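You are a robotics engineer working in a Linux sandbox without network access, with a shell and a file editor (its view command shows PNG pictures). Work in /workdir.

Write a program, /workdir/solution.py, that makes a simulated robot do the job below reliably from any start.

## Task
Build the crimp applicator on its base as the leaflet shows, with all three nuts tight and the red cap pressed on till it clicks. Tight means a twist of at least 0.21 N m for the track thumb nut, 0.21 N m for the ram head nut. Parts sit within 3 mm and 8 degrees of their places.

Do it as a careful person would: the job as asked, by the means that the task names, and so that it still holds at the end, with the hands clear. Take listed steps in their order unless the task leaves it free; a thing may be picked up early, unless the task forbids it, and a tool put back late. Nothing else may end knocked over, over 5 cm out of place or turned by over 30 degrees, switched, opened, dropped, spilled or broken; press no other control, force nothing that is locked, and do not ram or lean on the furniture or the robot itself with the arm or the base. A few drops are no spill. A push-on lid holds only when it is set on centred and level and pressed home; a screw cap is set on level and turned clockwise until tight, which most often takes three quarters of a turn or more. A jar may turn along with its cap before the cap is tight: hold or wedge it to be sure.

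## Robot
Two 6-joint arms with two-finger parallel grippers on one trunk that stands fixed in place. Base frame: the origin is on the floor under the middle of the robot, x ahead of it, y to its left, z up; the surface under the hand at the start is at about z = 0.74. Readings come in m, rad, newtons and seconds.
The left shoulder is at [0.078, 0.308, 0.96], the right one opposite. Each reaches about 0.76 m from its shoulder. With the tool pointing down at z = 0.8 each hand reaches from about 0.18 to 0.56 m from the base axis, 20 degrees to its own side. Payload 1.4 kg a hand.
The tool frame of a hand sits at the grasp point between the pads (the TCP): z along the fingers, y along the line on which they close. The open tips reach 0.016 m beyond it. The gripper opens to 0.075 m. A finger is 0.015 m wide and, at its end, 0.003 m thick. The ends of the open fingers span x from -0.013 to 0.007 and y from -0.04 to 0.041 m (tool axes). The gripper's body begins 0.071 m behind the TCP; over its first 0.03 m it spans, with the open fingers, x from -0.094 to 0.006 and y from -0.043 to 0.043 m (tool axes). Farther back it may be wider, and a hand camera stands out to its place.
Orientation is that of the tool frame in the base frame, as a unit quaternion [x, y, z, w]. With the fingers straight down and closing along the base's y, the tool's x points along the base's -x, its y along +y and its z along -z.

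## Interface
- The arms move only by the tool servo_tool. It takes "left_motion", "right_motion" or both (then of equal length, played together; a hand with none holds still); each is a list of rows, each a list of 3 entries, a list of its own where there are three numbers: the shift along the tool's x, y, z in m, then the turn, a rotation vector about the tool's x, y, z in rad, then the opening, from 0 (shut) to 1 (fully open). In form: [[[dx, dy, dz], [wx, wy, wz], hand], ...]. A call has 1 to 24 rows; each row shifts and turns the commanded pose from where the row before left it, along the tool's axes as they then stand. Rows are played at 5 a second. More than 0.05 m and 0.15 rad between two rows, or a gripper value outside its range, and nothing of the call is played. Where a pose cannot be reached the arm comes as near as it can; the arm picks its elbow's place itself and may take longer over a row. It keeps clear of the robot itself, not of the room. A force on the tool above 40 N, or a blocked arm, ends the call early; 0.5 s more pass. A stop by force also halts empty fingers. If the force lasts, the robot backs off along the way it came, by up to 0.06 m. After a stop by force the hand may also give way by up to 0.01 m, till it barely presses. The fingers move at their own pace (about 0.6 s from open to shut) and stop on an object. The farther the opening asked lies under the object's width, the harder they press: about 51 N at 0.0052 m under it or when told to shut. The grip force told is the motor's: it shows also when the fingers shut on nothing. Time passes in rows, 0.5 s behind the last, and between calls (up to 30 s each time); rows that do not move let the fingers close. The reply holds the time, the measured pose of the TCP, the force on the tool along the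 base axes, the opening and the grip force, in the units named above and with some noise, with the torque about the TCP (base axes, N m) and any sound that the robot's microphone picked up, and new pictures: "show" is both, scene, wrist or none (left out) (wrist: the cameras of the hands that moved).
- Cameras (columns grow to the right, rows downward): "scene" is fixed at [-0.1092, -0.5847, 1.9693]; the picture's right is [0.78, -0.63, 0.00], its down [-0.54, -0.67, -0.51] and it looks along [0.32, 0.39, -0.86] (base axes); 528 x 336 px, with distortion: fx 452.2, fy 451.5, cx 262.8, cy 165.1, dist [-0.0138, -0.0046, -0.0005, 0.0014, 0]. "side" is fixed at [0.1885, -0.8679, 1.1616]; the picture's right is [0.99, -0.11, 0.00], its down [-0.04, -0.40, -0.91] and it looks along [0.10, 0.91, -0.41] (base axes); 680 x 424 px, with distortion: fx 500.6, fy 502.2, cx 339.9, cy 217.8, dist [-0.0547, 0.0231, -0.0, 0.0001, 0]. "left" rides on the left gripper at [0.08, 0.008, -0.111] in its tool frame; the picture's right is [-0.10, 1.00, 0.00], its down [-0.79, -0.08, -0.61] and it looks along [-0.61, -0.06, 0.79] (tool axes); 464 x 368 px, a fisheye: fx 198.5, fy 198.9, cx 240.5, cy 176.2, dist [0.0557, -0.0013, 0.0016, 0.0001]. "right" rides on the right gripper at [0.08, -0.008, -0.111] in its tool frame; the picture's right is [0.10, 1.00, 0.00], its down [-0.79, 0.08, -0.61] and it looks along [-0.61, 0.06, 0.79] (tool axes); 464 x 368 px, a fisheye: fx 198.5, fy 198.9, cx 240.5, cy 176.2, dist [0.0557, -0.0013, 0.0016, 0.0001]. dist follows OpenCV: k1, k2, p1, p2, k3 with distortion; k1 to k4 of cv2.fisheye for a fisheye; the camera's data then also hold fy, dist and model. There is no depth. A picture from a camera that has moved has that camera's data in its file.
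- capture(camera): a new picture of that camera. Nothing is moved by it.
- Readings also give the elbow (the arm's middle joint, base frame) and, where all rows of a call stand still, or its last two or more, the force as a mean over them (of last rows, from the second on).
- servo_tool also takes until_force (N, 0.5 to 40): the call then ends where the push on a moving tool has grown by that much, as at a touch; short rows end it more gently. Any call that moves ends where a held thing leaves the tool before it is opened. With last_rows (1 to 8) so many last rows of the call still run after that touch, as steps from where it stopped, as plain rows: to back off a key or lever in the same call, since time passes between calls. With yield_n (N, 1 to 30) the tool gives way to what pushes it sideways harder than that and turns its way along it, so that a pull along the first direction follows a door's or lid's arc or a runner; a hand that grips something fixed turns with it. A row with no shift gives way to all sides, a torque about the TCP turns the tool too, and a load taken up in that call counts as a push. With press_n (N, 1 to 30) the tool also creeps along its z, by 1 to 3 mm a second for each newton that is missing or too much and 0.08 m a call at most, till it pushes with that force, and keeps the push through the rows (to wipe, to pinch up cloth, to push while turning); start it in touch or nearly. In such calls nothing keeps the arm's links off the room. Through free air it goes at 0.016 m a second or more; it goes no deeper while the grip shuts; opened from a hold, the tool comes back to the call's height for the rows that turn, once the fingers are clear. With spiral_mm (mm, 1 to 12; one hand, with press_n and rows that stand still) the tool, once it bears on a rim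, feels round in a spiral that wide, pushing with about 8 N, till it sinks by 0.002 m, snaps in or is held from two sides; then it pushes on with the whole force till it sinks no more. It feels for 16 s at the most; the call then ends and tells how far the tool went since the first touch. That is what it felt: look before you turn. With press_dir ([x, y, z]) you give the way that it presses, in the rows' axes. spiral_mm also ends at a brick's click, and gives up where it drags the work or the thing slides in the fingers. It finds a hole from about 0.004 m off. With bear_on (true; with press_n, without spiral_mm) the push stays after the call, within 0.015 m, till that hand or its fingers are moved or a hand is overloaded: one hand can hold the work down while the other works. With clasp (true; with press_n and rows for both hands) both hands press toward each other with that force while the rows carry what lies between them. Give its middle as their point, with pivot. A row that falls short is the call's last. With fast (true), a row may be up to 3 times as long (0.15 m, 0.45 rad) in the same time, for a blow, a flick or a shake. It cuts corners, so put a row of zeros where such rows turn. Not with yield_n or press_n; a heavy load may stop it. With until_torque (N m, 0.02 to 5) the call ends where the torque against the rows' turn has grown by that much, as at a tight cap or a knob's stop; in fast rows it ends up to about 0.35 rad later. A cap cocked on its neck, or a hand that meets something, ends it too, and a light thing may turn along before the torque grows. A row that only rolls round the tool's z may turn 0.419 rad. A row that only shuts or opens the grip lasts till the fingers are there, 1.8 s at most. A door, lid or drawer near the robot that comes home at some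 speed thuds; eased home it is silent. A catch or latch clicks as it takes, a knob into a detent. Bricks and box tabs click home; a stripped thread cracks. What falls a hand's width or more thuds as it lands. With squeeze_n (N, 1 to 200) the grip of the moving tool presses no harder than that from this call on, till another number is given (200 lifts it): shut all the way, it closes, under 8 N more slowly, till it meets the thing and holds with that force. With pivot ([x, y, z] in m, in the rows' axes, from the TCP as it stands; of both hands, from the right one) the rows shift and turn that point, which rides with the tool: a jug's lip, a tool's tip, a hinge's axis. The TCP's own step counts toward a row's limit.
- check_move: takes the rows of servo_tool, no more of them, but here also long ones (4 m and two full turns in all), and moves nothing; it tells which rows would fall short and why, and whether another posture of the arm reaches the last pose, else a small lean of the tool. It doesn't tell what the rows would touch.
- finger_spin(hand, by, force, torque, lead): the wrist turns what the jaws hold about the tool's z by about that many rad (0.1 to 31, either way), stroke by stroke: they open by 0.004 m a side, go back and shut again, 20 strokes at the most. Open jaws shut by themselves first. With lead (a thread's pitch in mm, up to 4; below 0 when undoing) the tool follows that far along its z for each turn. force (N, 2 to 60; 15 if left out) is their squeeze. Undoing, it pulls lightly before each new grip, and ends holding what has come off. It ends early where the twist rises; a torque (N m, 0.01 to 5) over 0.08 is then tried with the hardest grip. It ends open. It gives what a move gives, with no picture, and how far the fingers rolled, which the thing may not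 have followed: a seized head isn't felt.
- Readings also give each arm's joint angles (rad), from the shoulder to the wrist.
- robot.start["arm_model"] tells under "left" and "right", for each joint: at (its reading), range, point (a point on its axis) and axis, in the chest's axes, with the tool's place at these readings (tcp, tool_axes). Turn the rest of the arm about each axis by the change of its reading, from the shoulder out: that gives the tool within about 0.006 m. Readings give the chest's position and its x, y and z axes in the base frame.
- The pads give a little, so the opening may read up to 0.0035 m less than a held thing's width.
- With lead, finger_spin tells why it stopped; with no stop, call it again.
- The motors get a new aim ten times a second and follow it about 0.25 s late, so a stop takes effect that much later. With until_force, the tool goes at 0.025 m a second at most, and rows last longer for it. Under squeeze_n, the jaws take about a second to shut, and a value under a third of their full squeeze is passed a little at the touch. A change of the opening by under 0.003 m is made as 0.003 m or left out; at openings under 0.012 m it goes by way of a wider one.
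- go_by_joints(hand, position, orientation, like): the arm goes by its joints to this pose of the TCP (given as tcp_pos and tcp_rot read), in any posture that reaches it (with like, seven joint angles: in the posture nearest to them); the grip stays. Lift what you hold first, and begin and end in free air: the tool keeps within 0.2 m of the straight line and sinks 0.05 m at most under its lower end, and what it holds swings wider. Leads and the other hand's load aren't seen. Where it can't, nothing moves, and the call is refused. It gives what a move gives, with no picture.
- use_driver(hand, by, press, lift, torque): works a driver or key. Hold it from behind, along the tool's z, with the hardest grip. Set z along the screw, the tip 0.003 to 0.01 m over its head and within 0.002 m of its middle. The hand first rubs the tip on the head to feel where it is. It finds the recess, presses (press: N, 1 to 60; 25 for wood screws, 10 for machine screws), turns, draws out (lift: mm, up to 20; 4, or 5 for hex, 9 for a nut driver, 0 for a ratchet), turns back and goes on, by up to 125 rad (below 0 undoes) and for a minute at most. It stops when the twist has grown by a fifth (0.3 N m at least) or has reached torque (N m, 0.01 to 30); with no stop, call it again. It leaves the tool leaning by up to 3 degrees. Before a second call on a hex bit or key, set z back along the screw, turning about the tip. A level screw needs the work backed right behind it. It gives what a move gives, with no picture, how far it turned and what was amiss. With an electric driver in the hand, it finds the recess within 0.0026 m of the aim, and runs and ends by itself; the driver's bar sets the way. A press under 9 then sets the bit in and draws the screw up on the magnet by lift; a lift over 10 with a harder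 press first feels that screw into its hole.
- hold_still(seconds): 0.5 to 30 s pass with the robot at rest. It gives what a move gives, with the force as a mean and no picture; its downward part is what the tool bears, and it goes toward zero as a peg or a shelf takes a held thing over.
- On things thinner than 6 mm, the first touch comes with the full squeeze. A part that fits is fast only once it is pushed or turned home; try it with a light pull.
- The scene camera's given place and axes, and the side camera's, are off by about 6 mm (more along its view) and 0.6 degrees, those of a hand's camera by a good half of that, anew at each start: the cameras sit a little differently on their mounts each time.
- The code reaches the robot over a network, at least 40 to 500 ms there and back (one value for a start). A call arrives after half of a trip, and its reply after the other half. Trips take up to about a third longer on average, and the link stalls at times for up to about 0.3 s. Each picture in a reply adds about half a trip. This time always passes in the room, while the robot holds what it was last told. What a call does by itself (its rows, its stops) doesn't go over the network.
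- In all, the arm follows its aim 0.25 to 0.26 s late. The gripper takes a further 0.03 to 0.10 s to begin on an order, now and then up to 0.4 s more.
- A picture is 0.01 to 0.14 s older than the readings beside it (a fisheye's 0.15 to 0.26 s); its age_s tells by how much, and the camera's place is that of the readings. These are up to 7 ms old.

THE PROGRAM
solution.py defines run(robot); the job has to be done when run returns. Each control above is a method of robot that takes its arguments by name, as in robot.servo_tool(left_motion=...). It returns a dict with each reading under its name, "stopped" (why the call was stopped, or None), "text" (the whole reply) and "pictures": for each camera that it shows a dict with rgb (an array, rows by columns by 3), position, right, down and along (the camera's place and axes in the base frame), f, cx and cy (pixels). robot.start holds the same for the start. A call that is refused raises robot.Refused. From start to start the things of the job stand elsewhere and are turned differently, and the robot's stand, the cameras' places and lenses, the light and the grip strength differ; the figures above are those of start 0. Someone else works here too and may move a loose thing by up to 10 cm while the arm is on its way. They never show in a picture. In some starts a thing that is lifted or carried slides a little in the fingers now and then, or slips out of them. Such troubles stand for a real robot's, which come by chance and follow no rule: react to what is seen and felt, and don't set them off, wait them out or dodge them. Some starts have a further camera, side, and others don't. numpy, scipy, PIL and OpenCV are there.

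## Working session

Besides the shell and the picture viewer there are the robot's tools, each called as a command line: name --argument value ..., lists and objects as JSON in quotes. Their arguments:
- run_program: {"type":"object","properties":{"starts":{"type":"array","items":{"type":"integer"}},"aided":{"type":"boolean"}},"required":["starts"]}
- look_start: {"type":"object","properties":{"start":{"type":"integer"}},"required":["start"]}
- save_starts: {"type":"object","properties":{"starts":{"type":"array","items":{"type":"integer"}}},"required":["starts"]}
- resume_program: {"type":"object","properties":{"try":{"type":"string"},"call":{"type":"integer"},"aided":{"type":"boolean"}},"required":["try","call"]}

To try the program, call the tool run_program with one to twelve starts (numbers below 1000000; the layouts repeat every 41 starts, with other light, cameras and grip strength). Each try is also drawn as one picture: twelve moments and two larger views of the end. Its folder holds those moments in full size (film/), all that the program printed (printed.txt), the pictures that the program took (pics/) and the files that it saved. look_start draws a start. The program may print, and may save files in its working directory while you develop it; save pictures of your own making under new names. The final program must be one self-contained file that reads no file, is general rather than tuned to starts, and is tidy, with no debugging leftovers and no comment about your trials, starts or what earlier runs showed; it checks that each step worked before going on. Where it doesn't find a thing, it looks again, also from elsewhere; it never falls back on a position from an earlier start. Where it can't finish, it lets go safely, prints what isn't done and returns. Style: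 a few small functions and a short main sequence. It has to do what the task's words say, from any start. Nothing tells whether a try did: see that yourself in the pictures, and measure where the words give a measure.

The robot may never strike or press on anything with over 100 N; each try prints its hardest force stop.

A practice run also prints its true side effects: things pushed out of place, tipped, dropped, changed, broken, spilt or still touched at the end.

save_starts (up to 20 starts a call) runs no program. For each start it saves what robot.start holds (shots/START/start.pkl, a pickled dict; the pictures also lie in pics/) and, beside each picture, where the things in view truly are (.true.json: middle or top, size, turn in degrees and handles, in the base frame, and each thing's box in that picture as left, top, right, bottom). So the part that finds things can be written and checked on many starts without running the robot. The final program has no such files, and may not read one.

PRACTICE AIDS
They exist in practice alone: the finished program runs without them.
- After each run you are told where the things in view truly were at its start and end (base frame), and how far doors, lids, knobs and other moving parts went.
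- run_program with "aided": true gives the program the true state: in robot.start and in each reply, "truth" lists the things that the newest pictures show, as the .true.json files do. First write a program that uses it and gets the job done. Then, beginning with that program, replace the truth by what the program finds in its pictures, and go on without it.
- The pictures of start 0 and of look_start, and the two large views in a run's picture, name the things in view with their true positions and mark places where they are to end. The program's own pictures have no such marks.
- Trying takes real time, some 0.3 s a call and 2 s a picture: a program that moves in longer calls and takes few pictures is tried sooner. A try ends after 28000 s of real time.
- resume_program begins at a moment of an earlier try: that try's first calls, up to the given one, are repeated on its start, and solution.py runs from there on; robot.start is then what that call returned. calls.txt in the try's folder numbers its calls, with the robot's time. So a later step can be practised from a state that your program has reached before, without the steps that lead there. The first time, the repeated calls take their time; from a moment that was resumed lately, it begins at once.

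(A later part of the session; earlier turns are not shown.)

```bash
cd /workdir && cat src/c_hand.py src/d_vision.py
```

```text
# ---------------------------------------------------------------- the robot's build

OPENING = 0.075
FINGER_TIP = 15.5 * MM
# Cross sections of a finger: z, x of its far and near edge, y of its inner and outer face.
FINGER = np.array([(15.5, -3.0, 5.7, -0.6, 3.05), (-12, -28.8, 6.2, 0.9, 7.6),
                   (-38, -55, 6.7, 2.3, 17.9), (-52.7, -95, 6.9, 3.1, 23.7), (-63.4, -95, 7.1, 3.7, 24.2)])
UPPER_ARM, FOREARM, WRIST, ELBOW_BEND, SHOULDER_OFFSET = 0.264, 0.2522, 0.074, 0.2402, 0.02
WRIST_TO_TCP = shift(0.044, 0, 0.1663)
JOINT_LOW = np.array([-1.6, -1.0, 0.42, -1.48, -1.48, -2.0])
JOINT_HIGH = np.array([1.6, 1.9, 2.9, 1.48, 1.48, 2.0])
FINGERS_DOWN = turn("y", np.pi)


@lru_cache(None)
def hand_shape(millimetres_open):
    hand = Shape()
    for side in (1, -1):
        sections = [[(x, side * (millimetres_open / 2 + y), z) for x in (far, near) for y in (inner, outer)]
                    for z, far, near, inner, outer in FINGER]
        for lower, upper in zip(sections, sections[1:]):
            hand.solid(lower + upper, edges=False)
            hand.line(lower[3], upper[3])
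        hand.line(sections[0][2], sections[3][2]).line(sections[0][0], sections[1][0], sections[2][0])
    half = max(46, millimetres_open / 2 + 24)
    hand.box((-97, 9), (-half, half), (-73, -60), edges=False).box((-100, 8), (-46, 46), (-92, -73), edges=False)
    hand.box((-106, -10), (-38, 38), (-215, -92), edges=False)
    return hand


@lru_cache(None)
def hand_with_camera(millimetres_open):
    hand = Shape()
    for corners in hand_shape(millimetres_open).corners:
        hand.solid(corners / MM, edges=False)
    return hand.box((-10, 75), (-14, 14), (-126, -110), edges=False).box((70, 103), (-22, 22), (-136, -101), edges=False)


# The room round a hand that the other arm keeps out of.
HAND_ZONE = (Shape().box((-156, 58), (-96, 96), (-300, -20), edges=False).box((58, 140), (-60, 60), (-175, -65), edges=False)
             .box((-65, 35), (-65, 65), (-20, 45), edges=False))
LINK_ZONE = Shape().box((-90, 90), (-85, 85), (-60, 320), edges=False)


def shoulder(sign):
    return np.array([0.06, -0.3 * sign, 0.96])


def forward(sign, joints):
    """The hand's pose for the joint angles: swing, shoulder, elbow, wrist pitch, wrist yaw, roll."""
    swing, lift, elbow, pitch, yaw, roll = np.moveaxis(joints, -1, 0)
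    slopes = np.stack([lift, lift + elbow - ELBOW_BEND, lift + elbow + pitch], -1)
    lengths = (UPPER_ARM, FOREARM, WRIST)
    wrist = shift(SHOULDER_OFFSET + np.sin(slopes) @ lengths, 0, np.cos(slopes) @ lengths)
    return (pose(shoulder(sign)) @ turn("z", swing) @ wrist @ turn("y", slopes[..., 2])
            @ turn("x", yaw) @ turn("z", roll) @ WRIST_TO_TCP)


def links(sign, joints):
    """The poses of the upper arm and the forearm, with z along them."""
    upper = pose(shoulder(sign)) @ turn("z", joints[0]) @ shift(SHOULDER_OFFSET) @ turn("y", joints[1])
    return upper, upper @ shift(z=UPPER_ARM) @ turn("y", joints[2] - ELBOW_BEND)


def backward(sign, hands):
    """The joint angles for the hand's pose; NaN where it is out of reach."""
    wrist = hands @ inverse(WRIST_TO_TCP)
    x, y, z = np.moveaxis(wrist[..., :3, 3] - shoulder(sign), -1, 0)
    swing = np.arctan2(y, x)
    axes = turn("z", -swing) @ wrist
    slope = np.arctan2(axes[..., 0, 2], axes[..., 2, 2]) % (2 * np.pi)
    out, up = np.hypot(x, y) - SHOULDER_OFFSET - WRIST * np.sin(slope), z - WRIST * np.cos(slope)
    with np.errstate(invalid="ignore"):
        bend = np.arccos((out ** 2 + up ** 2 - UPPER_ARM ** 2 - FOREARM ** 2) / (2 * UPPER_ARM * FOREARM))
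    lift = np.arctan2(out, up) - np.arctan2(FOREARM * np.sin(bend), UPPER_ARM + FOREARM * np.cos(bend))
    return np.stack([swing, lift, bend + ELBOW_BEND, slope - lift - bend - ELBOW_BEND,
                     np.arcsin(np.clip(-axes[..., 1, 2], -1, 1)), np.arctan2(axes[..., 1, 0], axes[..., 1, 1])], -1)


def joint_room(joints):
    """How far the joints are from their ends, in rad; negative where the posture can't be had."""
    return np.nan_to_num(np.minimum(joints - JOINT_LOW, JOINT_HIGH - joints).min(-1), nan=-1)


def jacobian(sign, joints):
    return gap(forward(sign, joints + 1e-6 * np.eye(6)), forward(sign, joints)).T / 1e-6


def weight_levers(sign, joints):
    """Roughly the torques that the arm's own weight puts on its joints, in N m."""
    _, lift, elbow, pitch, yaw, _ = np.moveaxis(joints, -1, 0)
    slope = lift + elbow + pitch
    on_wrist = (0.65 + 0.6 * np.cos(yaw)) * np.sin(slope)
    on_elbow = on_wrist + 5.0 * np.sin(lift + elbow - ELBOW_BEND)
    on_yaw = 0.6 * np.sin(yaw) * np.cos(slope)
    return np.stack([0 * lift, on_elbow + 8.2 * np.sin(lift), on_elbow, on_wrist, on_yaw, 0 * lift], -1)


# ---------------------------------------------------------------- pictures and edge fitting

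VIEW_ERROR = spread(0.3, 0.1)
PIXEL_ERROR = 0.6
FINE, MEDIUM, WIDE = (2, 2, 1.5, 1.5, 1.5), (4, 3, 3, 2, 2, 1.5, 1.5, 1.5), (7, 6, 5, 4, 3, 3, 2, 2, 1.5, 1.5, 1.5)


def sample(image, pixels):
    flat = pixels.astype(np.float32).reshape(len(pixels), -1, 2)
    return cv2.remap(image, flat, None, cv2.INTER_LINEAR).reshape(pixels.shape[:-1] + image.shape[2:])


def camera_pose(picture):
    u, _, v = np.linalg.svd(np.array([picture["right"], picture["down"], picture["along"]], float).T)
    return pose(picture["position"], u @ v)


class View:
    """A fisheye picture, the camera's pose, and the things that ride in front of it."""

    def __init__(self, picture, at, riders=()):
        self.image = cv2.GaussianBlur(picture["rgb"].astype(np.float32), (0, 0), 0.6)
        self.focal, self.centre = np.array([picture["f"], picture["fy"]]), np.array([picture["cx"], picture["cy"]])
        self.lens = np.r_[np.ravel(picture["dist"])[::-1], 1]
        self.at, self.riders = at, list(riders)

    @property
    def eye(self):
        return self.at[:3, 3]

    def moved(self, at, riders=()):
        view = copy.copy(self)
        view.at, view.riders = at, list(riders)
        return view

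    def project(self, points):
        local = (points - self.eye) @ self.at[:3, :3]
        radius = np.hypot(local[..., 0], local[..., 1]) + 1e-12
        angle = np.arctan2(radius, local[..., 2])
        return local[..., :2] * (angle * np.polyval(self.lens, angle ** 2) / radius)[..., None] * self.focal + self.centre

    def rays(self, pixels):
        offsets, angles = (pixels - self.centre) / self.focal, np.linspace(0, 1.6, 200)
        angle = np.interp(norm(offsets), angles * np.polyval(self.lens, angles ** 2), angles)[..., None]
        return np.concatenate([unit(offsets) * np.sin(angle), np.cos(angle)], -1) @ self.at[:3, :3].T

    def depths(self, things):
        """For each pixel, how far it is to the nearest of the things or riders; 0 outside the picture."""
        pixels = np.dstack(np.meshgrid(*[np.arange(0.5, size, 2) for size in self.image.shape[1::-1]]))
        rays, depths = self.rays(pixels), self.within(pixels) * np.float32(1)
        for shape, at in [*things, *self.riders]:
            for planes, corners in zip(shape.planes @ inverse(at), shape.corners):
                ways = unit(carry(at, corners) - self.eye)
                middle = unit(ways.mean(0))
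                some = rays @ middle > (ways @ middle).min() - 0.02
                entries = ray_entries(self.eye, self.eye + rays[some], planes[None], -1.5 * MM)[0]
                depths[some] = np.minimum(depths[some], entries)
        return cv2.erode(cv2.resize(depths, None, fx=2, fy=2, interpolation=cv2.INTER_NEAREST), np.ones((3, 3)))

    def within(self, pixels, rim=4):
        size = np.array(self.image.shape[1::-1]) - 1
        return (norm(pixels - self.centre) < 1.1 * self.focal[0] - rim) & ((pixels > rim) & (pixels < size - rim)).all(-1)

    def visible(self, shape, at, others=()):
        """The shape's edge points and tangents that this view shows, in the shape's frame."""
        points, tangents = shape.outline(carry(inverse(at), self.eye))
        placed = carry(at, points)
        shown = self.within(self.project(placed))
        shown &= np.abs(np.sum(tangents @ at[:3, :3].T * unit(placed - self.eye), 1)) < 0.95
        shown[shown] = ~hidden(self.eye, placed[shown], placed_planes([(shape, at)]))
        others = [thing for thing in others if self.may_hide(thing, shape, at)]
        riders = [thing for thing in self.riders if thing[0] is not shape]
        for things, slack in ((others, 0.25 * MM), (riders, -0.4 * MM)):
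            shown[shown] = ~hidden(self.eye, placed[shown], placed_planes(things), slack)
        return points[shown], tangents[shown]

    def may_hide(self, thing, shape, at):
        rays = [carry(place, each.bounds.mean(0)) - self.eye for each, place in (thing, (shape, at))]
        radii = [norm(np.ptp(each.bounds, axis=0)) / 2 for each in (thing[0], shape)]
        return angle_between(*rays) < np.arcsin(np.minimum(radii / norm(np.array(rays)), 1)).sum()

    def edge_frames(self, points, tangents):
        pixels = self.project(points)
        along = unit(self.project(points + 1e-4 * tangents) - pixels)
        return pixels, along, np.c_[-along[:, 1], along[:, 0]]

    def match(self, points, tangents, reach):
        """For each edge point: its pixel, normal, the way to the picture's edge along it, and a weight."""
        pixels, along, normals = self.edge_frames(points, tangents)
        offsets = np.arange(-np.ceil(2 * reach) - 2, np.ceil(2 * reach) + 2.1) / 2
        grid = (pixels[:, None, None] + offsets[:, None, None] * normals[:, None, None]
                + np.array([-1.0, 0, 1])[:, None] * along[:, None, None])
        profile = sample(self.image, grid).mean(2)
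        slope, offsets = norm(profile[:, 2:] - profile[:, :-2]) / np.sqrt(3), offsets[1:-1]
        inner = slope[:, 1:-1]
        merit = ((inner >= slope[:, 2:]) & (inner > slope[:, :-2])) * np.minimum(inner, 12 + 0.2 * inner)
        merit = merit * np.exp(-0.5 * (offsets[1:-1] / (0.7 * reach)) ** 2)
        rows, best = np.arange(len(points)), merit.argmax(1) + 1
        before, peak, after = slope[rows, best - 1], slope[rows, best], slope[rows, best + 1]
        found = merit.max(1) > 0
        ways = found * (offsets[best] + 0.25 * (before - after) / np.minimum(before - 2 * peak + after, -1e-6))
        return pixels, normals, ways, found * peak ** 2 / (peak ** 2 + 36) / (1 + (ways / (0.25 * reach)) ** 2)

    def pull(self, points, tangents, origin, reach):
        """The normal equations for nudging edge points onto the picture's edges, and their weights."""
        pixels, normals, ways, weights = self.match(points, tangents, reach)
        moved = self.project(points + 1e-5 * np.eye(3)[:, None]) - pixels
        rates = np.sum(moved * normals, -1).T / 1e-5
        rates = np.c_[rates, np.cross(points - origin, rates)]
        weighted = rates.T * weights / PIXEL_ERROR ** 2
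        return weighted @ rates, weighted @ ways, weights

    @cached_property
    def gradient(self):
        grey = cv2.GaussianBlur(self.image, (0, 0), 1.0).mean(2)
        return np.dstack([cv2.Sobel(grey, -1, 1, 0), cv2.Sobel(grey, -1, 0, 1)]) / 8

    def slid(self, shape, at, radius, others=(), twists=(-2, 0, 2)):
        """The pose, slid and turned across the picture to where its edges agree best."""
        points, tangents = self.visible(shape, at, others)
        if len(points) < 10:
            return at
        points, tangents = points[::1 + len(points) // 250], tangents[::1 + len(points) // 250]
        centre = carry(at, points.mean(0))
        steps = np.stack(np.meshgrid(*[np.arange(-radius, radius + 1.0)] * 2), -1).reshape(-1, 2)
        rates = (self.project(centre + 1e-4 * np.eye(3)) - self.project(centre)).T / 1e-4
        choices = []
        for twist in twists:
            turned = nudged(pose(centre), np.r_[0, 0, 0, unit(centre - self.eye) * twist * DEG]) @ pose(-centre) @ at
            pixels, along, normals = self.edge_frames(carry(turned, points), tangents @ turned[:3, :3].T)
            slopes = sample(self.gradient, pixels[:, None] + steps)
            across, lengthwise = (np.abs(slopes @ way[:, :, None].astype(np.float32))[..., 0] for way in (normals, along))
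            scores = ((across - lengthwise) / (np.hypot(across, lengthwise) + 3)).mean(0)
            choices.append((scores.max(), pose(np.linalg.pinv(rates) @ steps[scores.argmax()]) @ turned))
        return max(choices, key=lambda choice: choice[0])[1]


@dataclass
class Fit:
    at: np.ndarray
    information: np.ndarray
    support: float
    count: int


def fit(shape, guess, views, doubt, others=(), reaches=MEDIUM, start=None, view_error=VIEW_ERROR):
    """The pose that puts the shape's edges on those of the pictures; each camera may be a little off."""
    prior = np.diag(doubt ** -2.0) if doubt.ndim == 1 else doubt
    at = guess if start is None else start
    seen_at, edges = [at] * len(views), [None] * len(views)
    for number, reach in enumerate(reaches):
        total, pull, parts, weights = np.zeros((6, 6)), prior @ gap(guess, at), {}, [np.zeros(0)]
        for i, view in enumerate(views):
            if number % 3 == 0:
                edges[i] = view.visible(shape, seen_at[i], others)
            points, tangents = edges[i]
            if len(points) > 3:
                stiffness, force, weight = view.pull(carry(seen_at[i], points), tangents @ seen_at[i][:3, :3].T,
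                                                     seen_at[i][:3, 3], reach)
                steps = swayed(at, view.at, view_error)
                error = steps @ steps.T
                give, apart = inverse(np.eye(6) + stiffness @ error), gap(seen_at[i], at)
                total += give @ stiffness
                pull += give @ (force + stiffness @ apart)
                parts[i] = error @ give, stiffness, force + stiffness @ apart
                weights.append(weight)
        step = np.linalg.solve(total + prior, pull)
        at = nudged(at, step)
        seen_at = [nudged(at, parts[i][0] @ (parts[i][2] - parts[i][1] @ step)) if i in parts else at
                   for i in range(len(views))]
    weights = np.concatenate(weights)
    return Fit(at, total, weights.sum() / max(len(weights), 1), len(weights))


def best_fit(shape, guess, views, steps, others, tries=6, view_error=VIEW_ERROR):
    """The best of several fits that start round about the guess, which may be off by the given steps."""
    prior, starts = inverse(steps @ steps.T), np.random.default_rng(0).normal(size=(tries, 6)) @ steps.T
    starts[0] = 0
    fits = [fit(shape, guess, views, prior, others, MEDIUM, nudged(guess, start), view_error) for start in starts]
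    return max(fits, key=lambda found: found.support - 0.004 * gap(found.at, guess) @ prior @ gap(found.at, guess))
```

```bash
cd /workdir && cat src/e_arm.py src/f_calibrate.py
```

```text
# ---------------------------------------------------------------- one arm

FRICTION = np.array([0.17, 0.8, 0.33, 0.22, 0.25, 0.2]) * DEG
STIFFNESS = np.array([80.0, 80, 80, 20, 12, 10])
BACKLASH = 0.16 * DEG
SHOULDER = np.array([0, 1, 0, 0, 0, 0])
PARKED = np.array([0, 0.1, 1.62, 1.42, 0, 0])
# Doubts about an arm's joint zeros, sag, backlash, stand and camera mount.
TUNING_DOUBT = np.r_[spread(0, 3)[3:], spread(0, 3)[3:], np.array([0.01, 0.1, 0.15, 0.6, 0.6, 0.01]) * DEG,
                     np.array([0.2, 0.04, 0.04, 0.04, 0.04, 0.1]) * DEG, spread(3, 0.7), spread(3.5, 0.4)]


class Arm:
    def __init__(self, robot, side):
        self.robot, self.side, self.sign = robot, side, {"right": 1, "left": -1}[side]
        self.tuning, self.slack, self.droop = np.zeros(30), np.zeros(6), np.zeros(6)
        self.joints, self.grip, self.load, self.stop, self.heard = None, 1.0, None, "", ""
        self.read(robot.start)
        self.aim = forward(self.sign, self.joints)
        self.told_mount = inverse(self.aim) @ camera_pose(robot.start["pictures"][side])
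        self.sight = View(robot.start["pictures"][side], self.told_mount)

    def read(self, reply):
        """Takes in a reply; the joint angles are sharpened with the finer reading of the hand's pose."""
        self.reply = reply
        angles = np.array(reply[self.side + "_joint angles"])[[0, 1, 3, 4, 5, 6]] - [0, 0, 0, 0, np.pi / 2, 0]
        joints = angles * [self.sign, 1, 1, 1, self.sign, self.sign]
        told = pose(reply[self.side + "_tcp_pos"], Rotation.from_quat(reply[self.side + "_tcp_rot"]).as_matrix())
        noise = np.r_[spread(0.1, 0.07), np.full(6, 0.04 * DEG)]
        rates = np.vstack([jacobian(self.sign, joints), np.eye(6)]) / noise[:, None]
        errors = np.r_[gap(told, forward(self.sign, joints)), np.zeros(6)] / noise
        self.pass_through(joints + np.linalg.lstsq(rates, errors, rcond=None)[0])
        self.width, self.force = reply[self.side + "_width"], np.array(reply[self.side + "_wrist_force"])

    def call(self, tool, **arguments):
        try:
            reply = getattr(self.robot, tool)(**arguments)
        except self.robot.Refused as refusal:
            raise Trouble(f"the {self.side} arm refused a move: {refusal}") from None
        self.heard += " ".join(line for line in reply["text"].split("\n") if line.startswith("heard"))
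        if "heard" in reply["text"]:
            note("  ", [line for line in reply["text"].split("\n") if "heard" in line])
        return reply

    def pass_through(self, joints):
        if self.joints is not None:
            self.slack = np.clip(self.slack + (joints - self.joints) / BACKLASH, -1, 1)
        self.joints = joints

    def errors(self, joints, slack, tuning):
        return tuning[:6] + tuning[6:12] * weight_levers(self.sign, joints) - tuning[12:18] * slack

    def stand(self, tuning):
        foot = pose(shoulder(self.sign))
        return nudged(foot, tuning[18:24]) @ inverse(foot)

    def hand_at(self, joints, slack=0.0, tuning=None):
        """Where the hand truly is when the motors read these angles."""
        tuning = self.tuning if tuning is None else tuning
        return self.stand(tuning) @ forward(self.sign, joints + self.errors(joints, slack, tuning))

    def joints_for(self, hands):
        true = backward(self.sign, inverse(self.stand(self.tuning)) @ hands)
        joints = true
        for _ in range(3):
            joints = true - self.errors(joints, 0.0, self.tuning)
        return joints

    @property
    def hand(self):
        return self.hand_at(self.joints, self.slack)

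    @property
    def mount(self):
        return nudged(self.told_mount, self.tuning[24:])

    def would_see(self, hands, points):
        """For each pose of the open hand and each point: whether the camera would have it in its picture."""
        local, sight = carry(inverse(hands), points).reshape(-1, 3), self.sight.moved(self.mount)
        shown = sight.within(sight.project(local), 12)
        shown[shown] = ~hidden(sight.eye, local[shown], hand_shape(75).planes, -3 * MM)
        return shown.reshape(len(hands), -1)

    def body(self):
        """The hand and what it holds, as things in the room."""
        things = [(hand_with_camera(round(self.width / MM)), self.hand)]
        return things + [(self.load.shape, self.hand @ self.load.in_hand)] if self.load else things

    def zones(self):
        return [(LINK_ZONE, at) for at in links(self.sign, self.joints)] + [(HAND_ZONE, self.hand)]

    def look(self):
        """A picture from the hand's camera, taken again if the arm had not come to rest."""
        for _ in range(4):
            before = self.joints
            reply = self.call("servo_tool", **{self.side + "_motion": [[[0, 0, 0], [0, 0, 0], self.grip]]}, show="wrist")
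            self.read(reply)
            if np.abs(self.joints - before).max() < 0.5 * DEG:
                break
            note("  not at rest", (self.joints - before) / DEG)
        picture = reply["pictures"][self.side]
        record(self, reply)
        riders = [(hand_shape(round(self.width / MM)), self.hand)]
        if self.load:
            riders.append((self.load.shape, self.hand @ self.load.in_hand))
        return View(picture, self.hand @ self.mount, riders)

    def send(self, aims, grip=None, rest=2, **options):
        """Plays the motor aims as rows, with one grip for all or one for each. Returns whether all were played."""
        targets = list(forward(self.sign, np.reshape(aims, (-1, 6))))
        grips = np.clip(np.broadcast_to(self.grip if grip is None else grip, max(len(targets), 1)), 0, 1).tolist()
        limits = np.array([0.048, 0.145]) * (3 if options.get("fast") else 1)
        last, rows, self.grip = self.aim, [], grips[-1]
        for target, opening in zip(targets, grips):
            start, way = last, gap(target, last)
            count = int((norm(way.reshape(2, 3)) / limits).max()) + 1
            for i in range(count):
                following = nudged(start, way * (i + 1) / count)
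                last, step = following, gap(inverse(last) @ following, np.eye(4)).round(7)
                rows.append([step[:3].tolist(), step[3:].tolist(), opening])
        rows += [[[0, 0, 0], [0, 0, 0], self.grip]] * rest
        for first in range(0, len(rows), 24):
            reply = self.call("servo_tool", **{self.side + "_motion": rows[first:first + 24]}, **options)
            if reply["stopped"] or "short" in reply["text"]:
                note("stopped:", reply["stopped"], [line for line in reply["text"].split("\n") if "short" in line])
                self.read(reply)
                self.aim, self.stop = forward(self.sign, self.joints), reply["stopped"] or ""
                self.anchor(forward(self.sign, self.aim_for(self.joints)))
                return False
        self.aim, self.reply = last, reply
        return True

    def anchor(self, aim):
        """Aims the motors at a pose near by, so that the commanded pose is known exactly."""
        like = np.insert(self.joints * [self.sign, 1, 1, 1, self.sign, self.sign] + [0, 0, 0, 0, np.pi / 2, 0], 2, 0)
        with contextlib.suppress(Trouble):
            self.read(self.call("go_by_joints", hand=self.side, position=aim[:3, 3].tolist(), like=like.tolist(),
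                                orientation=Rotation.from_matrix(aim[:3, :3]).as_quat().tolist()))
            self.aim = aim

    def follow(self, path, grip=None, rest=2, free=True, push=0.0):
        """Moves through the joint angles of the path, with the aims leading by the joints' friction."""
        aims, last, way = [], self.joints, np.zeros(6)
        for joints in path:
            moving = np.abs(joints - last) > 0.03 * DEG
            way, last = np.where(moving, np.sign(joints - last), way), np.where(moving, joints, last)
            aims.append(self.aim_for(joints) + way * FRICTION)
        if not self.send(np.array(aims) + push, grip, rest):
            raise Surprise(f"the {self.side} arm was stopped")
        for joints in path[:-1]:
            self.pass_through(joints)
        self.read(self.reply)
        if free:
            self.droop = np.clip(self.droop + 0.4 * (path[-1] - self.joints), -1.5 * DEG, 1.5 * DEG)

    def strain(self, joints, force):
        """How far the aims must lead the joints for the hand to bear on something with this force."""
        return jacobian(self.sign, joints)[:3].T @ force / STIFFNESS

    def aim_for(self, joints):
        """The aims that hold the joints at these angles against the weight of the arm and its load."""
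        return joints + self.droop + (self.strain(joints, self.load.kind.weight * UP) if self.load else 0)

    def bear(self, joints, force, shake=0):
        """Pushes toward the posture with the force, shaking the joints loose so many times."""
        lead = self.strain(joints, force)
        aim = self.aim_for(joints) + lead + FRICTION * SHOULDER * np.sign(lead)
        signs = np.array([(1, 0, 1, -1, 1, 1), (1, 0, -1, 1, -1, -1), (-1, 0, -1, 1, -1, 1), (-1, 0, 1, -1, 1, -1)] * shake)
        if not self.send([aim, *(aim + signs.reshape(-1, 6) * (2 * FRICTION + 0.3 * DEG)), aim], rest=1):
            raise Trouble(f"the {self.side} arm was stopped")
        self.read(self.reply)

    def straight(self, start, goal, pace):
        """The joint angles along a straight line of the hand."""
        step = gap(goal, start)
        count = int(max(norm(step[:3]) / pace, norm(step[3:]) / 0.12)) + 1
        path = self.joints_for(nudged(start, np.arange(1, count + 1)[:, None] / count * step))
        if joint_room(path).min() < -0.04:
            raise Trouble(f"the {self.side} arm can't go straight there")
        return path

    def glide(self, goal, pace=10 * MM, **options):
        self.follow(self.straight(self.hand_at(self.joints), goal, pace), **options)

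    def open_to(self, width, rest=3, **options):
        self.send([], width / OPENING, rest, **options)
        self.read(self.reply)

    def bulk(self, joints, things, width=None, limit=15 * MM):
        """How far the hand and its load stay from the things in these postures."""
        hands = self.hand_at(joints)
        room = clearance(hand_with_camera(round((width or self.width) / MM)), hands, things, limit)
        if self.load:
            room = np.minimum(room, clearance(self.load.shape, hands @ self.load.in_hand, things, limit))
        return room

    def between(self, start, goal, pace):
        hands = forward(self.sign, np.linspace(start, goal, 9))
        steps = gap(hands[1:], hands[:-1])
        count = max(8 * norm(steps[:, :3]).max() / pace, 8 * norm(steps[:, 3:]).max() / 0.13, np.abs(goal - start).max() / 0.11)
        return np.linspace(start, goal, int(count) + 2)[1:]

    def exits(self, joints):
        """Postures over this one: straight up if that is in reach, else by raising the shoulder."""
        heights = np.array([0.03, 0.06, 0.1, 0.14, 0.2])
        over = self.joints_for(raised(self.hand_at(joints), heights))
        lifted = np.clip(joints + heights[:, None] / 0.45 * [0, -1, 0, 1, 0, 0], JOINT_LOW, JOINT_HIGH)
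        return np.where(joint_room(over)[:, None] > 0.02, over, lifted)

    def route(self, goal, things, width):
        """The shortest chain of postures that leads clear of the things."""
        hubs = [PARKED + [swing * self.sign, 0, 0, 0, 0, 0] for swing in (-0.5, 0, 0.45)]
        stops = np.array([self.joints, goal, *self.exits(self.joints), *self.exits(goal), *hubs])
        places = self.hand_at(stops)[:, :3, 3]
        lengths = norm(places[:, None] - places) + 0.05 * norm(stops[:, None] - stops) + 0.01
        end_rooms, clear = self.bulk(stops[:2], things, width) - 1.5 * MM, set()
        while True:
            before, chain = dijkstra(lengths, indices=1, return_predecessors=True)[1], [0]
            if before[0] < 0:
                raise Trouble(f"the {self.side} arm finds no clear way")
            while chain[-1] != 1:
                chain.append(before[chain[-1]])
            for a, b in sorted(set(zip(chain, chain[1:])) - clear):
                leg = self.between(stops[a], stops[b], 12 * MM)
                from_ends = norm(self.hand_at(leg)[:, None, :3, 3] - places[:2])
                needed = np.minimum(14 * MM, (end_rooms + 0.15 * np.maximum(from_ends - 0.03, 0)).min(1))
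                if (self.bulk(leg, things, width) < needed).any():
                    lengths[a, b] = lengths[b, a] = np.inf
                    break
                clear.add((a, b))
            else:
                return stops[chain]

    def travel(self, goal, things, width=None):
        """Goes to the posture by a way that stays clear of the things, and opens to the width as it arrives."""
        if joint_room(goal) < -0.02:
            raise Trouble(f"the {self.side} arm can't reach there")
        if width and width < self.width - 3 * MM:
            self.open_to(width, rest=1)
        stops, path = self.route(goal, things, self.width), []
        for a, b in zip(stops, stops[1:]):
            path += [*self.between(a, b, 0.03), b]
        grips = np.full(len(path), self.grip)
        if width and width > self.width + 3 * MM:
            cramped = np.flatnonzero(self.bulk(np.array(path[:-2] or path), things, width) < 10 * MM)
            grips[min(cramped.max(initial=-1) + 2, len(path) - 1):] = width / OPENING
        self.follow(path, grips, rest=0)


# ---------------------------------------------------------------- finding the base and tuning the arms on it

def top_view(view, xs, ys, height):
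    """The picture laid flat on a level plane, rows along x; NaN where the plane is not seen."""
    points = np.stack(np.broadcast_arrays(xs[:, None], ys, height), -1)
    pixels = view.project(points)
    shown = view.within(pixels)
    shown[shown] = ~hidden(view.eye, points[shown], placed_planes(view.riders), -4 * MM)
    return np.where(shown[..., None], sample(view.image, pixels), np.nan)


def patches(views, shape, tint, low, high):
    """Poses at which the pictures show a patch of the tint like the shape's plate, the likeliest first."""
    cell = 4 * MM
    xs, ys = (np.arange(a, b, cell) for a, b in zip(low, high))
    greys = np.log(np.array([top_view(view, xs, ys, TABLE_Z + shape.corners[0][:, 2].max()) for view in views]) + 5) @ tint
    counts = np.isfinite(greys).sum(0)
    grey = np.nansum(greys, 0) / np.maximum(counts, 1)
    grey = np.where(counts, np.clip(grey - np.median(grey[counts > 0]), -0.1, 0.6), 0).astype(np.float32)
    grid = np.stack(np.meshgrid(*[np.arange(-55, 56) * cell] * 2, indexing="ij"), -1)
    found = []
    for yaw in np.arange(-30, 31, 3) * DEG:
        local = grid @ turn("z", yaw)[:2, :2]
        outside = [np.maximum(local - each.max(0)[:2], each.min(0)[:2] - local).max(-1) for each in shape.corners]
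        inner = (outside[0] < 0) & np.all([each > 8 * MM for each in outside[1:]], 0)
        outer = (outside[0] > 0) & (outside[0] < 25 * MM)
        scores = cv2.filter2D(grey, -1, inner / inner.sum() - 0.7 * outer / outer.sum(), borderType=cv2.BORDER_CONSTANT)
        i, j = np.unravel_index(scores.argmax(), scores.shape)
        found.append((scores.max(), shift(xs[i], ys[j], TABLE_Z) @ turn("z", yaw)))
    return [at for _, at in sorted(found, key=lambda item: -item[0])[:6]]


def fit_base(view, guesses, radius, seated=()):
    """The base's pose near one of the guesses, with the parts of the given steps on it."""
    def screens(at):
        return [(step.kind.shape, at @ step.seat) for step in seated]

    doubt = spread(15, 4)
    starts = [view.slid(BASE, guess, radius, screens(guess)) for guess in guesses]
    fits = [fit(BASE, start, [view], doubt, screens(start), WIDE, view_error=spread(0.02, 0.01)) for start in starts]
    best = max(fits, key=lambda found: found.support)
    return fit(BASE, best.at, [view], doubt, screens(best.at), MEDIUM, view_error=spread(0.2, 0.07))


def on_table(at):
    return shift(*at[:2, 3], TABLE_Z) @ turn("z", heading(at))


def tuning_postures(arm, base, things, count):
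    """Postures, as unlike each other as can be, from which the camera has a good view of the base."""
    hands = lookouts(arm.sign)
    keep = (norm((hands @ arm.mount)[:, :3, 3] - base[:3, 3]) < 0.32) & (hands[:, 2, 3] > TABLE_Z + 0.15)
    hands = hands[keep & (hands[:, 2, 2] < -0.6) & (arm.sign * (hands[:, 1, 3] - base[1, 3]) < 0.08)][:1500]
    hands = hands[carry(hands, hand_with_camera(75).vertices)[..., 2].min(1) > TABLE_Z + 0.135]
    joints = arm.joints_for(hands[arm.would_see(hands, carry(base, BASE.points[::25])).mean(1) > 0.85])
    joints = joints[(joint_room(joints) > 0.03) & (arm.bulk(joints, things) >= 15 * MM)]
    chosen = [arm.joints]
    for _ in range(min(count, len(joints))):
        apart = norm((joints[:, None] - chosen) * [2, 2, 1.5, 1, 1.5, 0.6]).min(1)
        chosen.append(joints[apart.argmax()])
    note("tuning from", len(joints))
    return shortest_tour(chosen[0], chosen[1:])


def shortest_tour(start, postures):
    tour = [start]
    while postures:
        tour.append(postures.pop(int(np.argmin(norm(np.array(postures) - tour[-1])))))
    return tour[1:]


def root(information):
    values, vectors = np.linalg.eigh((information + information.T) / 2)
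    return (vectors * np.sqrt(np.maximum(values, 0))).T


def tune(sightings, fingers, base):
    """Sets the arms' tunings so that all their sightings agree on one level base. Returns it and the misses."""
    arms = [arm for arm in sightings if sightings[arm]]
    data = [[np.array(column) for column in zip(*sightings[arm])] for arm in arms]

    def level_base(values):
        return nudged(base, [values[0], values[1], 0, 0, 0, values[2]])

    def misses(values):
        for arm, tuning, (joints, slack, seen, _) in zip(arms, values[3:].reshape(-1, 30), data):
            cameras = arm.hand_at(joints, slack, tuning) @ nudged(arm.told_mount, tuning[24:])
            yield gap(cameras @ seen, level_base(values))

    def residuals(values):
        parts = [values[:3]]
        for arm, tuning, miss, (*_, weights) in zip(arms, values[3:].reshape(-1, 30), misses(values), data):
            parts += [tuning / TUNING_DOUBT, (weights @ miss[..., None]).ravel()]
            if arm in fingers:
                seen, weight = fingers[arm]
                parts.append(weight @ gap(nudged(arm.told_mount, tuning[24:]) @ seen, np.eye(4)))
        return np.concatenate(parts)

    values = least_squares(residuals, np.concatenate([np.zeros(3)] + [arm.tuning for arm in arms]), loss="soft_l1",
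                           f_scale=2, x_scale=np.r_[0.01, 0.01, 0.02, np.tile(TUNING_DOUBT, len(arms))], ftol=1e-4).x
    for arm, tuning in zip(arms, values[3:].reshape(-1, 30)):
        arm.tuning = tuning
    return level_base(values), np.vstack(list(misses(values)))


def fit_fingers(arm, views):
    """The hand's pose in the camera's frame, from its fingers' edges, and how firmly they tell it."""
    shape, copies = hand_shape(75), [view.moved(arm.mount) for view in views]
    starts = [view.slid(shape, np.eye(4), 16, twists=(0,)) for view in copies[:3]]
    found = max((fit(shape, np.eye(4), copies, spread(3.5, 0.5), (), WIDE, start, spread(0.02, 0.01)) for start in starts),
                key=lambda found: found.support)
    note(arm.side, "fingers", gap(found.at, np.eye(4)) * 1e3, found.support)
    blur = inverse(np.eye(6) + found.information * spread(0.3, 0.2) ** 2) @ found.information
    return inverse(arm.mount) @ found.at, root(blur)


def park(arm, things):
    goal = PARKED + [-0.45 * arm.sign, 0, 0, 0, 0, 0]
    if norm(arm.joints - goal) > 0.1:
        arm.travel(goal, things)


def lookout(arm, step=0):
    """A posture high over the middle of the table, from which the camera looks for the base."""
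    hand = shift(0.38 + 0.03 * step, -0.07 * arm.sign, 0.95) @ turn("z", 0.3 * arm.sign * step) @ turn("y", -20 * DEG)
    return arm.joints_for(hand @ FINGERS_DOWN)


def search_base(arm, things, seated=(), guesses=()):
    for step in (0, 1, -1, 2):
        arm.travel(lookout(arm, step), things)
        view = arm.look()
        found = fit_base(view, [*guesses, *patches([view], BASE, (0, 0, -1), (0.22, -0.36), (0.8, 0.4))], 22, seated)
        note("search", found.support, found.count, found.at[:3, 3])
        if found.support > GOOD_BASE:
            return view, found
    raise Trouble("the base is not to be seen")


GOOD_BASE = 0.25


def calibrate(arms):
    """Tunes both arms on the base and returns its pose; starts afresh if the base is moved meanwhile."""
    room = [(TABLE, shift(z=TABLE_Z)), (TRUNK, np.eye(4))]
    for arm in arms:
        arm.anchor(arm.aim)
        park(arm, room)
    for _ in range(4):
        sightings, fingers, base = {arm: [] for arm in arms}, {}, None
        for arm, count in ((arms[0], 9), (arms[1], 9), (arms[0], 0)):
            view, found = search_base(arm, room)
            base = on_table(found.at) if base is None else base
            things, views = room + [(BASE, base), (LEAFLET, base)], []
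            for joints in [None] + tuning_postures(arm, base, things, count):
                if joints is not None:
                    arm.travel(joints, things)
                    view = arm.look()
                    found = fit_base(view, [base], 20 if len(views) < 5 else 8)
                note(arm.side, round(found.support, 2), found.count, gap(found.at, base) * 1e3) if found.support < 0.35 else None
                views.append(view)
                if found.support > GOOD_BASE:
                    sightings[arm].append((arm.joints, arm.slack, inverse(view.at) @ found.at, root(found.information)))
                    if len(views) == 3:
                        fingers[arm] = fit_fingers(arm, views)
                    base, misses = tune(sightings, fingers, base)
            park(arm, things)
        for _ in range(2):
            if norm(misses[:, :3]).max() > 2.5 * MM:
                arm, number = [(arm, i) for arm in arms for i in range(len(sightings[arm]))][norm(misses[:, :3]).argmax()]
                note("outlier", arm.side, number, norm(misses[:, :3]).max())
                del sightings[arm][number]
                base, misses = tune(sightings, fingers, base)
        note("misses", norm(misses[:, :3]) * 1e3)
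        if min(len(seen) for seen in sightings.values()) >= 8 and norm(misses[:, :3]).max() < 2.5 * MM:
            return base
    raise Trouble("the arms could not be tuned on the base")
```

```bash
cd /workdir && cat src/g_bench.py src/h_finding.py
```

```text
# ---------------------------------------------------------------- what is known of the bench

@dataclass(eq=False)
class Part:
    kind: Kind
    at: np.ndarray              # where it lies loose, or lay last
    merit: float = 0.0          # how well the pictures showed it there; 0 while its place is not known
    level: bool = True          # whether it lies in one of its ways, and does not lean on something
    in_hand: np.ndarray = None  # where it is in the hand that holds it

    @property
    def shape(self):
        return self.kind.shape

    @property
    def centre(self):
        return self.kind.centre(self.at)


class Bench:
    def __init__(self, arms, base):
        self.arms, self.base, self.first_base = arms, base, base
        self.boards = [base @ LEFT_PLACE, base @ RIGHT_PLACE]
        self.loose = [Part(step.kind, self.boards[step.kind not in LEFT_KINDS]) for step in STEPS]
        self.seated, self.misses, self.stale, self.dice = [], [], True, np.random.default_rng(0)

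    def floor(self):
        return [(TABLE, shift(z=TABLE_Z)), (LEFT_BOARD, self.boards[0]), (RIGHT_BOARD, self.boards[1])]

    def applicator(self, without=None):
        return [(BASE, self.base)] + [(step.kind.shape, self.base @ step.seat) for step in self.seated if step is not without]

    def lying(self, without=()):
        """The loose parts whose places are known."""
        return [(part.shape, part.at) for part in self.loose if part.merit and part not in without]

    def things(self, without=None):
        """Everything that stands on the table and the boards."""
        fixed = [(TRUNK, np.eye(4)), (LEAFLET, self.first_base), (NEIGHBOURS, self.first_base), (HOLDERS, self.boards[1])]
        return fixed + self.applicator(without) + self.lying([without])

    def other(self, arm):
        return self.arms[arm is self.arms[0]]

    def obstacles(self, arm):
        return self.floor() + self.things() + self.other(arm).zones()

    def at_home(self, kind, at):
        return kind in HOMES and norm(kind.centre(at) - kind.centre(self.boards[1] @ HOMES[kind])) < 6 * MM

    def lift(self, part):
        """How far the part has to be raised to be clear of what it lies in or on."""
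        pins = [(step.entry + 4) * MM + TABLE_Z - part.at[2, 3] for step in STEPS
                if step.kind is part.kind and norm((self.base @ step.seat - part.at)[:2, 3]) < 6 * MM]
        return max([part.kind.lift * MM if self.at_home(part.kind, part.at) else 30 * MM] + pins)

    def times_missed(self, kind, at):
        """How often a close look has not borne out a part of this kind there."""
        return sum(other is kind and norm(centre - kind.centre(at)) < 12 * MM for other, centre in self.misses)

    def call_on(self, arm):
        """Gets the other arm out of this one's way."""
        park(self.other(arm), self.obstacles(self.other(arm)))

    def see_base(self, view):
        """The base's pose as this view has it."""
        found = fit(BASE, self.base, [view], spread(2, 0.5), self.applicator()[1:], MEDIUM, view_error=spread(0.02, 0.01))
        if found.support < 0.35:
            note("  base first", round(found.support, 2), found.count, mmdeg(gap(found.at, self.base)))
            again = best_fit(BASE, self.base, [view], np.diag(spread(3, 0.5)), self.applicator()[1:], 8, spread(0.02, 0.01))
            found = max(found, again, key=lambda found: found.support)
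        note("  base", round(found.support, 2), found.count, mmdeg(gap(found.at, self.base)))
        if found.support < 0.24:
            show(view, BASE, found.at)
            raise Surprise("the base is not where it was")
        return found.at

    def find_base(self, arm):
        self.call_on(arm)
        found = on_table(search_base(arm, self.obstacles(arm), self.seated, [self.base])[1].at)
        if np.abs(gap(found, self.base) / spread(3, 1)).max() > 1:
            note("base moved", mmdeg(gap(found, self.base)))
            self.base = found


# ---------------------------------------------------------------- finding the boards and the loose parts

SURVEY_ERROR = spread(1.2, 0.4)
CELL = np.array([1.6, 1.6, 3.0]) * MM
# Colours beside the boards', as logarithms of red to green, blue to green and green; and how far they stray.
SHADES = np.array([(1, -1, 0), (0, -1, 1), (0, 1, 0)], np.float32).T
TABLE_SHADE = np.array([-0.09, 0.07, -0.24])
COLOURS = {"gold": ((0.19, -0.8, -0.1), (0.1, 0.35, 0.8)), "orange": ((0.44, -0.48, -0.4), (0.15, 0.2, 0.7)),
           "red": ((0.95, 0.05, -0.9), (0.35, 0.18, 0.7)), "black": ((0.02, 0, -1.1), (0.07, 0.07, 0.42)),
           "silver": ((-0.013, 0.04, 0), (0.03, 0.022, 0.55))}


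def find_board(views, board, usual, others):
    low, high = usual[:2, 3] - 0.27, usual[:2, 3] + 0.27
    fits = [fit(board, guess, views, spread((8, 8, 0.1), (0.05, 0.05, 3)), others, WIDE, view_error=SURVEY_ERROR)
            for guess in patches(views, board, (1, 0, 0), low, high)[:3]]
    return max(fits, key=lambda found: found.support)


def floor_heights(bench, points):
    """How high over the table the boards and the base's plate are under these points."""
    heights = np.zeros(points.shape[:-1])
    for shape, at in bench.floor()[1:] + [(BASE, bench.base)]:
        inside = (np.abs(carry(inverse(at), points)[..., :2]) < shape.bounds[1, :2]).all(-1)
        heights[inside] = shape.corners[0][:, 2].max()
    return heights


class Evidence:
    """A view with, for each pixel, how far it sees and how like each of the colours it is."""

    def __init__(self, bench, view, screens):
        self.view, self.depths = view, view.depths(screens)
        shades = np.log(cv2.GaussianBlur(view.image, (0, 0), 0.7) + 3) @ SHADES
        shades -= self.colour_cast(bench, shades)
        self.colours = np.dstack([np.exp(-0.5 * norm((shades - mean) / stray) ** 3) for mean, stray in COLOURS.values()])

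    def colour_cast(self, bench, shades):
        spots = carry(bench.first_base, np.mgrid[-0.21:0.15:0.008, -0.44:0.44:0.008, 0:1].reshape(3, -1).T)
        heights = floor_heights(bench, spots)
        pixels, weights = self.weigh((spots + heights[:, None] * UP)[None])
        seen = (weights[0] > 0.2 * weights.max()) & (heights < 10 * MM)
        return np.median(sample(shades, pixels)[0][seen] - (heights[seen, None] == 0) * TABLE_SHADE, 0) if seen.any() else 0

    def weigh(self, points):
        pixels, distances = self.view.project(points), norm(points - self.view.eye)
        return pixels, (sample(self.depths, pixels) > distances) * np.minimum(0.3 / distances, 1.3) ** 3


class Volume:
    """What the views agree on at each point of a box over the table: colours and level edges."""

    def __init__(self, bench, evidence, low, high):
        self.low = low
        grid = low + np.moveaxis(np.indices(np.ceil((high - low) / CELL).astype(int)), 0, -1) * CELL
        self.spots, self.size = grid[:, :, 0], np.array(grid.shape[:3])
        self.floor = TABLE_Z + floor_heights(bench, self.spots)
        edges, weights = np.zeros(self.size, np.complex64), np.full(self.size, 0.5, np.float32)
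        colours = np.zeros((*self.size, len(COLOURS)), np.float32)
        for each, layer in itertools.product(evidence, range(self.size[2])):
            ends = np.clip((each.view.eye - low + [[-0.3], [0.3]]) / CELL, 0, self.size).astype(int)
            window = slice(*ends[:, 0]), slice(*ends[:, 1]), layer
            if grid[window].size:
                pixels, weight = each.weigh(grid[window])
                weight, flat = cv2.erode(weight, np.ones((3, 3))), sample(each.view.image, pixels)
                slopes = (cv2.Sobel(flat, -1, 0, 1) + 1j * cv2.Sobel(flat, -1, 1, 0)) / 8
                strength = norm(slopes) + 1e-3
                edges[window] -= weight * (slopes ** 2).sum(-1) / (strength * (strength + 12))
                colours[window] += weight[..., None] * sample(each.colours, pixels)
                weights[window] += weight
        edges /= weights
        self.edges = edges - gaussian_filter(edges, (3, 3, 0))
        self.colours = dict(zip(COLOURS, np.moveaxis(colours / weights[..., None], -1, 0).copy()))

    def read(self, values, points):
        cells = np.clip(((points - self.low) / CELL + 0.5).astype(np.int32), 0, self.size - 1)
        return values[tuple(np.moveaxis(cells, -1, 0)[:values.ndim])]

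    def merits(self, look, poses):
        """How well each pose explains the pictures: the colour inside the part but not round it, and its edges."""
        poses = poses.astype(np.float32)
        ways = look.tangents @ (poses[:, 0, :3] + 1j * poses[:, 1, :3]).T
        edges = (self.read(self.edges, carry(poses, look.edges)) * ways.T.conj() ** 2).real.mean(1)
        return self.read(self.colours[look.colour], carry(poses, look.points)) @ look.signs + 1.5 * edges

    def dropped(self, look, poses):
        """The poses, lowered or raised till the part touches what is under it."""
        feet = carry(poses, look.feet)
        return raised(poses, (self.read(self.floor, feet) - feet[..., 2]).max(1))


@dataclass
class Look:
    """How a part shows from above, as points in its own frame."""
    colour: str
    points: np.ndarray  # just inside and just outside it
    signs: np.ndarray
    edges: np.ndarray
    tangents: np.ndarray
    feet: np.ndarray


@lru_cache(None)
def look_of(kind, rest):
    """The look of a part that lies in one of its ways, or, with None, of what stands out of its holder."""
    shape, rng = kind.shape, np.random.default_rng(0)
    up = (UPRIGHT if rest is None else kind.rests[rest])[2, :3]
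    bottom, sky = (shape.vertices @ up).min(), shape.bounds.mean(0) + up
    low, high = (0.45 * shape.bounds[1, 2], 1) if rest is None else (bottom + 2 * MM, bottom + 45 * MM)
    points = rng.uniform(shape.bounds[0] - 5 * MM, shape.bounds[1] + 5 * MM, (20000, 3))
    points = points[(points @ up > low) & (points @ up < high)]
    depths = np.min([(points @ planes[:, :3].T + planes[:, 3]).max(1) for planes, colour in zip(shape.planes, shape.colours) if colour], 0)
    inside = points[(depths < -0.7 * MM) & (depths > -3 * MM)][:70]
    outside = points[(depths > 2 * MM) & (depths < 4.5 * MM) & ~hidden(sky, points, shape.planes)][:80]
    edges, tangents = shape.outline(sky)
    shown = ~hidden(sky, edges, shape.planes) & (np.abs(tangents @ up) < 0.7) & (edges @ up > low) & (edges @ up < high)
    shown = rng.permutation(np.flatnonzero(shown))[:70]
    feet = shape.probes[np.argsort(shape.probes @ up)[:len(shape.probes) // 2]]
    signs = np.r_[np.full(len(inside), 1 / len(inside)), np.full(len(outside), -1 / len(outside))]
    arrays = np.vstack([inside, outside]), signs, edges[shown], tangents[shown], feet[::1 + len(feet) // 60]
    return Look(shape.colours[0], *[array.astype(np.float32) for array in arrays])


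def rough_poses(volume, kind, rest, allowed, count):
    """The best level poses of a part that lies so, well apart from each other."""
    look, lying, stride = look_of(kind, rest), kind.resting(np.zeros(3), kind.rests[rest]), 1 + int(kind.size / 0.035)
    inside = carry(lying, look.points[look.signs > 0])
    heart = inside[norm(inside - inside.mean(0)).argmin()] * [1, 1, 0]
    spots = volume.spots[::stride, ::stride][(allowed & (volume.colours[look.colour][:, :, :12].max(2) > 0.35))[::stride, ::stride]]
    merits, poses = [], []
    for yaw in [0] if kind.is_round and abs(lying[2, 2]) > 0.9 else np.arange(0, 360, 22.5 / stride ** 0.8) * DEG:
        level = pose(spots) @ turn("z", yaw) @ pose(-heart) @ lying
        poses.append(raised(level, volume.read(volume.floor, kind.centre(level)) - TABLE_Z))
        merits.append(volume.merits(look, poses[-1]))
    poses, chosen = np.vstack(poses)[np.argsort(-np.concatenate(merits))], []
    marks = kind.centre(poses) if kind.size < 0.07 else carry(poses, kind.shape.bounds).reshape(-1, 6) / 2
    while len(poses) and len(chosen) < count:
        chosen.append(poses[0])
        apart = norm(marks - marks[0]) > 12 * MM
        poses, marks = poses[apart], marks[apart]
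    return chosen


def polished(volume, kind, rest, at):
    """The merit of the best pose round about, in which the part may also lean, and that pose."""
    look, rng, middle = look_of(kind, rest), np.random.default_rng(0), pose(kind.shape.bounds.mean(0))
    doubt = spread((2.5, 2.5, 0), np.array([1, 1, 0.7]) * min(18, 1.0 / kind.size))
    steps = rng.normal(size=(500, 6)) * doubt
    for number in range(5):
        steps[30::3, 3:5] = 0
        leaning = nudged(nudged(at @ middle, steps * [1, 1, 1, 0, 0, 1]), steps * [0, 0, 0, 1, 1, 0])
        poses = volume.dropped(look, leaning @ inverse(middle))
        merits = volume.merits(look, poses)
        best = np.argsort(15 * kind.centre(poses)[:, 2] - merits)[:25]
        steps = np.tile(steps[best], (12, 1))
        steps[25:] += rng.normal(size=(275, 6)) * doubt * 0.5 ** (1 + number / 2)
    return merits[best[0]], poses[best[0]]


def candidates(bench, evidence, volume, kind, allowed, count):
    """Merits and poses in which the views may show a part of this kind."""
    found = [polished(volume, kind, rest, at) for rest in range(len(kind.rests))
             for at in rough_poses(volume, kind, rest, allowed, count)]
    home = bench.boards[1] @ HOMES[kind] if kind in HOMES else None
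    if home is not None and volume.read(allowed, kind.centre(home)):
        corners = carry(home, kind.shape.vertices)
        tall = Volume(bench, evidence, corners.min(0) - 15 * MM, corners.max(0) + 15 * MM)
        about = nudged(home, np.random.default_rng(0).normal(size=(200, 6)) * spread((1.5, 1.5, 0.5), 0.5))
        found.append((tall.merits(look_of(kind, None), about).max() + 0.15, home))
    return found


def hypotheses(bench, views, parts, radius, count):
    """Merits, kinds and poses for the parts, within the radius of where they were last thought to be."""
    screens = bench.applicator() + [(HOLDERS, bench.boards[1])] + bench.lying(parts)
    evidence = [Evidence(bench, view, screens) for view in views]
    centres, margin = np.array([part.centre for part in parts]), radius + max(part.kind.size for part in parts) / 2 + 8 * MM
    table = bench.first_base[:3, 3] + [(-0.29, -0.64, 0), (0.2, 0.62, 0.054)]
    volume = Volume(bench, evidence, np.maximum(centres.min(0) - margin - UP, table[0]), np.minimum(centres.max(0) + margin + UP, table[1]))
    local, found = carry(inverse(bench.first_base), volume.spots), []
    for kind in dict.fromkeys(part.kind for part in parts):
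        near = np.any([norm((volume.spots - part.centre)[..., :2]) < radius + kind.size / 8 for part in parts if part.kind is kind], 0)
        allowed = near & (local[..., 0] > -0.258) & (local[..., 0] < 0.165) & (local[..., 1] > -0.53)
        for merit, at in candidates(bench, evidence, volume, kind, allowed, count):
            others = [thing for thing in screens if thing[0] is not HOLDERS or not bench.at_home(kind, at)]
            if merit > 0.25 and not any(clash((kind.shape, at), thing) for thing in others):
                found.append((merit, kind, at))
    return sorted(found, key=lambda each: -each[0])


def clash(first, second):
    """Whether much of one thing would be inside the other, or just over or under it."""
    for (shape, at), (other, other_at) in ((first, second), (second, first)):
        points = carry(at, shape.filling)
        depths = [other.distances(carry(inverse(other_at), points + lift * MM * UP)) for lift in ((0,) if other is BASE else (-7, 0, 7))]
        if np.mean(np.min(depths, 0) < -0.5 * MM) > 0.25:
            return True
    return False


def locate(bench, views, parts, radius):
    """Gives the parts the places that together explain the views best, and their merits; 0 where there is none."""
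    found = hypotheses(bench, views, parts, radius, 5) if parts else []
    for part in parts:
        part.merit = 0
    if not found:
        return
    merits, kinds, poses = zip(*found)
    rows = [[each is kind for each in kinds] for kind in set(kinds)]
    limits = [sum(part.kind is kind for part in parts) for kind in set(kinds)]
    for i, j in itertools.combinations(range(len(found)), 2):
        near = norm(kinds[i].centre(poses[i]) - kinds[j].centre(poses[j])) < (kinds[i].size + kinds[j].size) / 2
        if near and clash((kinds[i].shape, poses[i]), (kinds[j].shape, poses[j])):
            rows.append(np.isin(np.arange(len(found)), (i, j)))
            limits.append(1)
    worths = np.array([merit ** 2 * kind.size ** 0.5 * 0.3 ** bench.times_missed(kind, at) for merit, kind, at in found])
    chosen = milp(-worths, integrality=np.ones(len(found)), bounds=(0, 1), constraints=(np.array(rows, float), 0, limits)).x > 0.5
    for merit, kind, at in itertools.compress(found, chosen):
        part = min((part for part in parts if part.kind is kind and not part.merit), key=lambda part: norm(part.centre - kind.centre(at)))
        part.at, part.merit = at, merit
```

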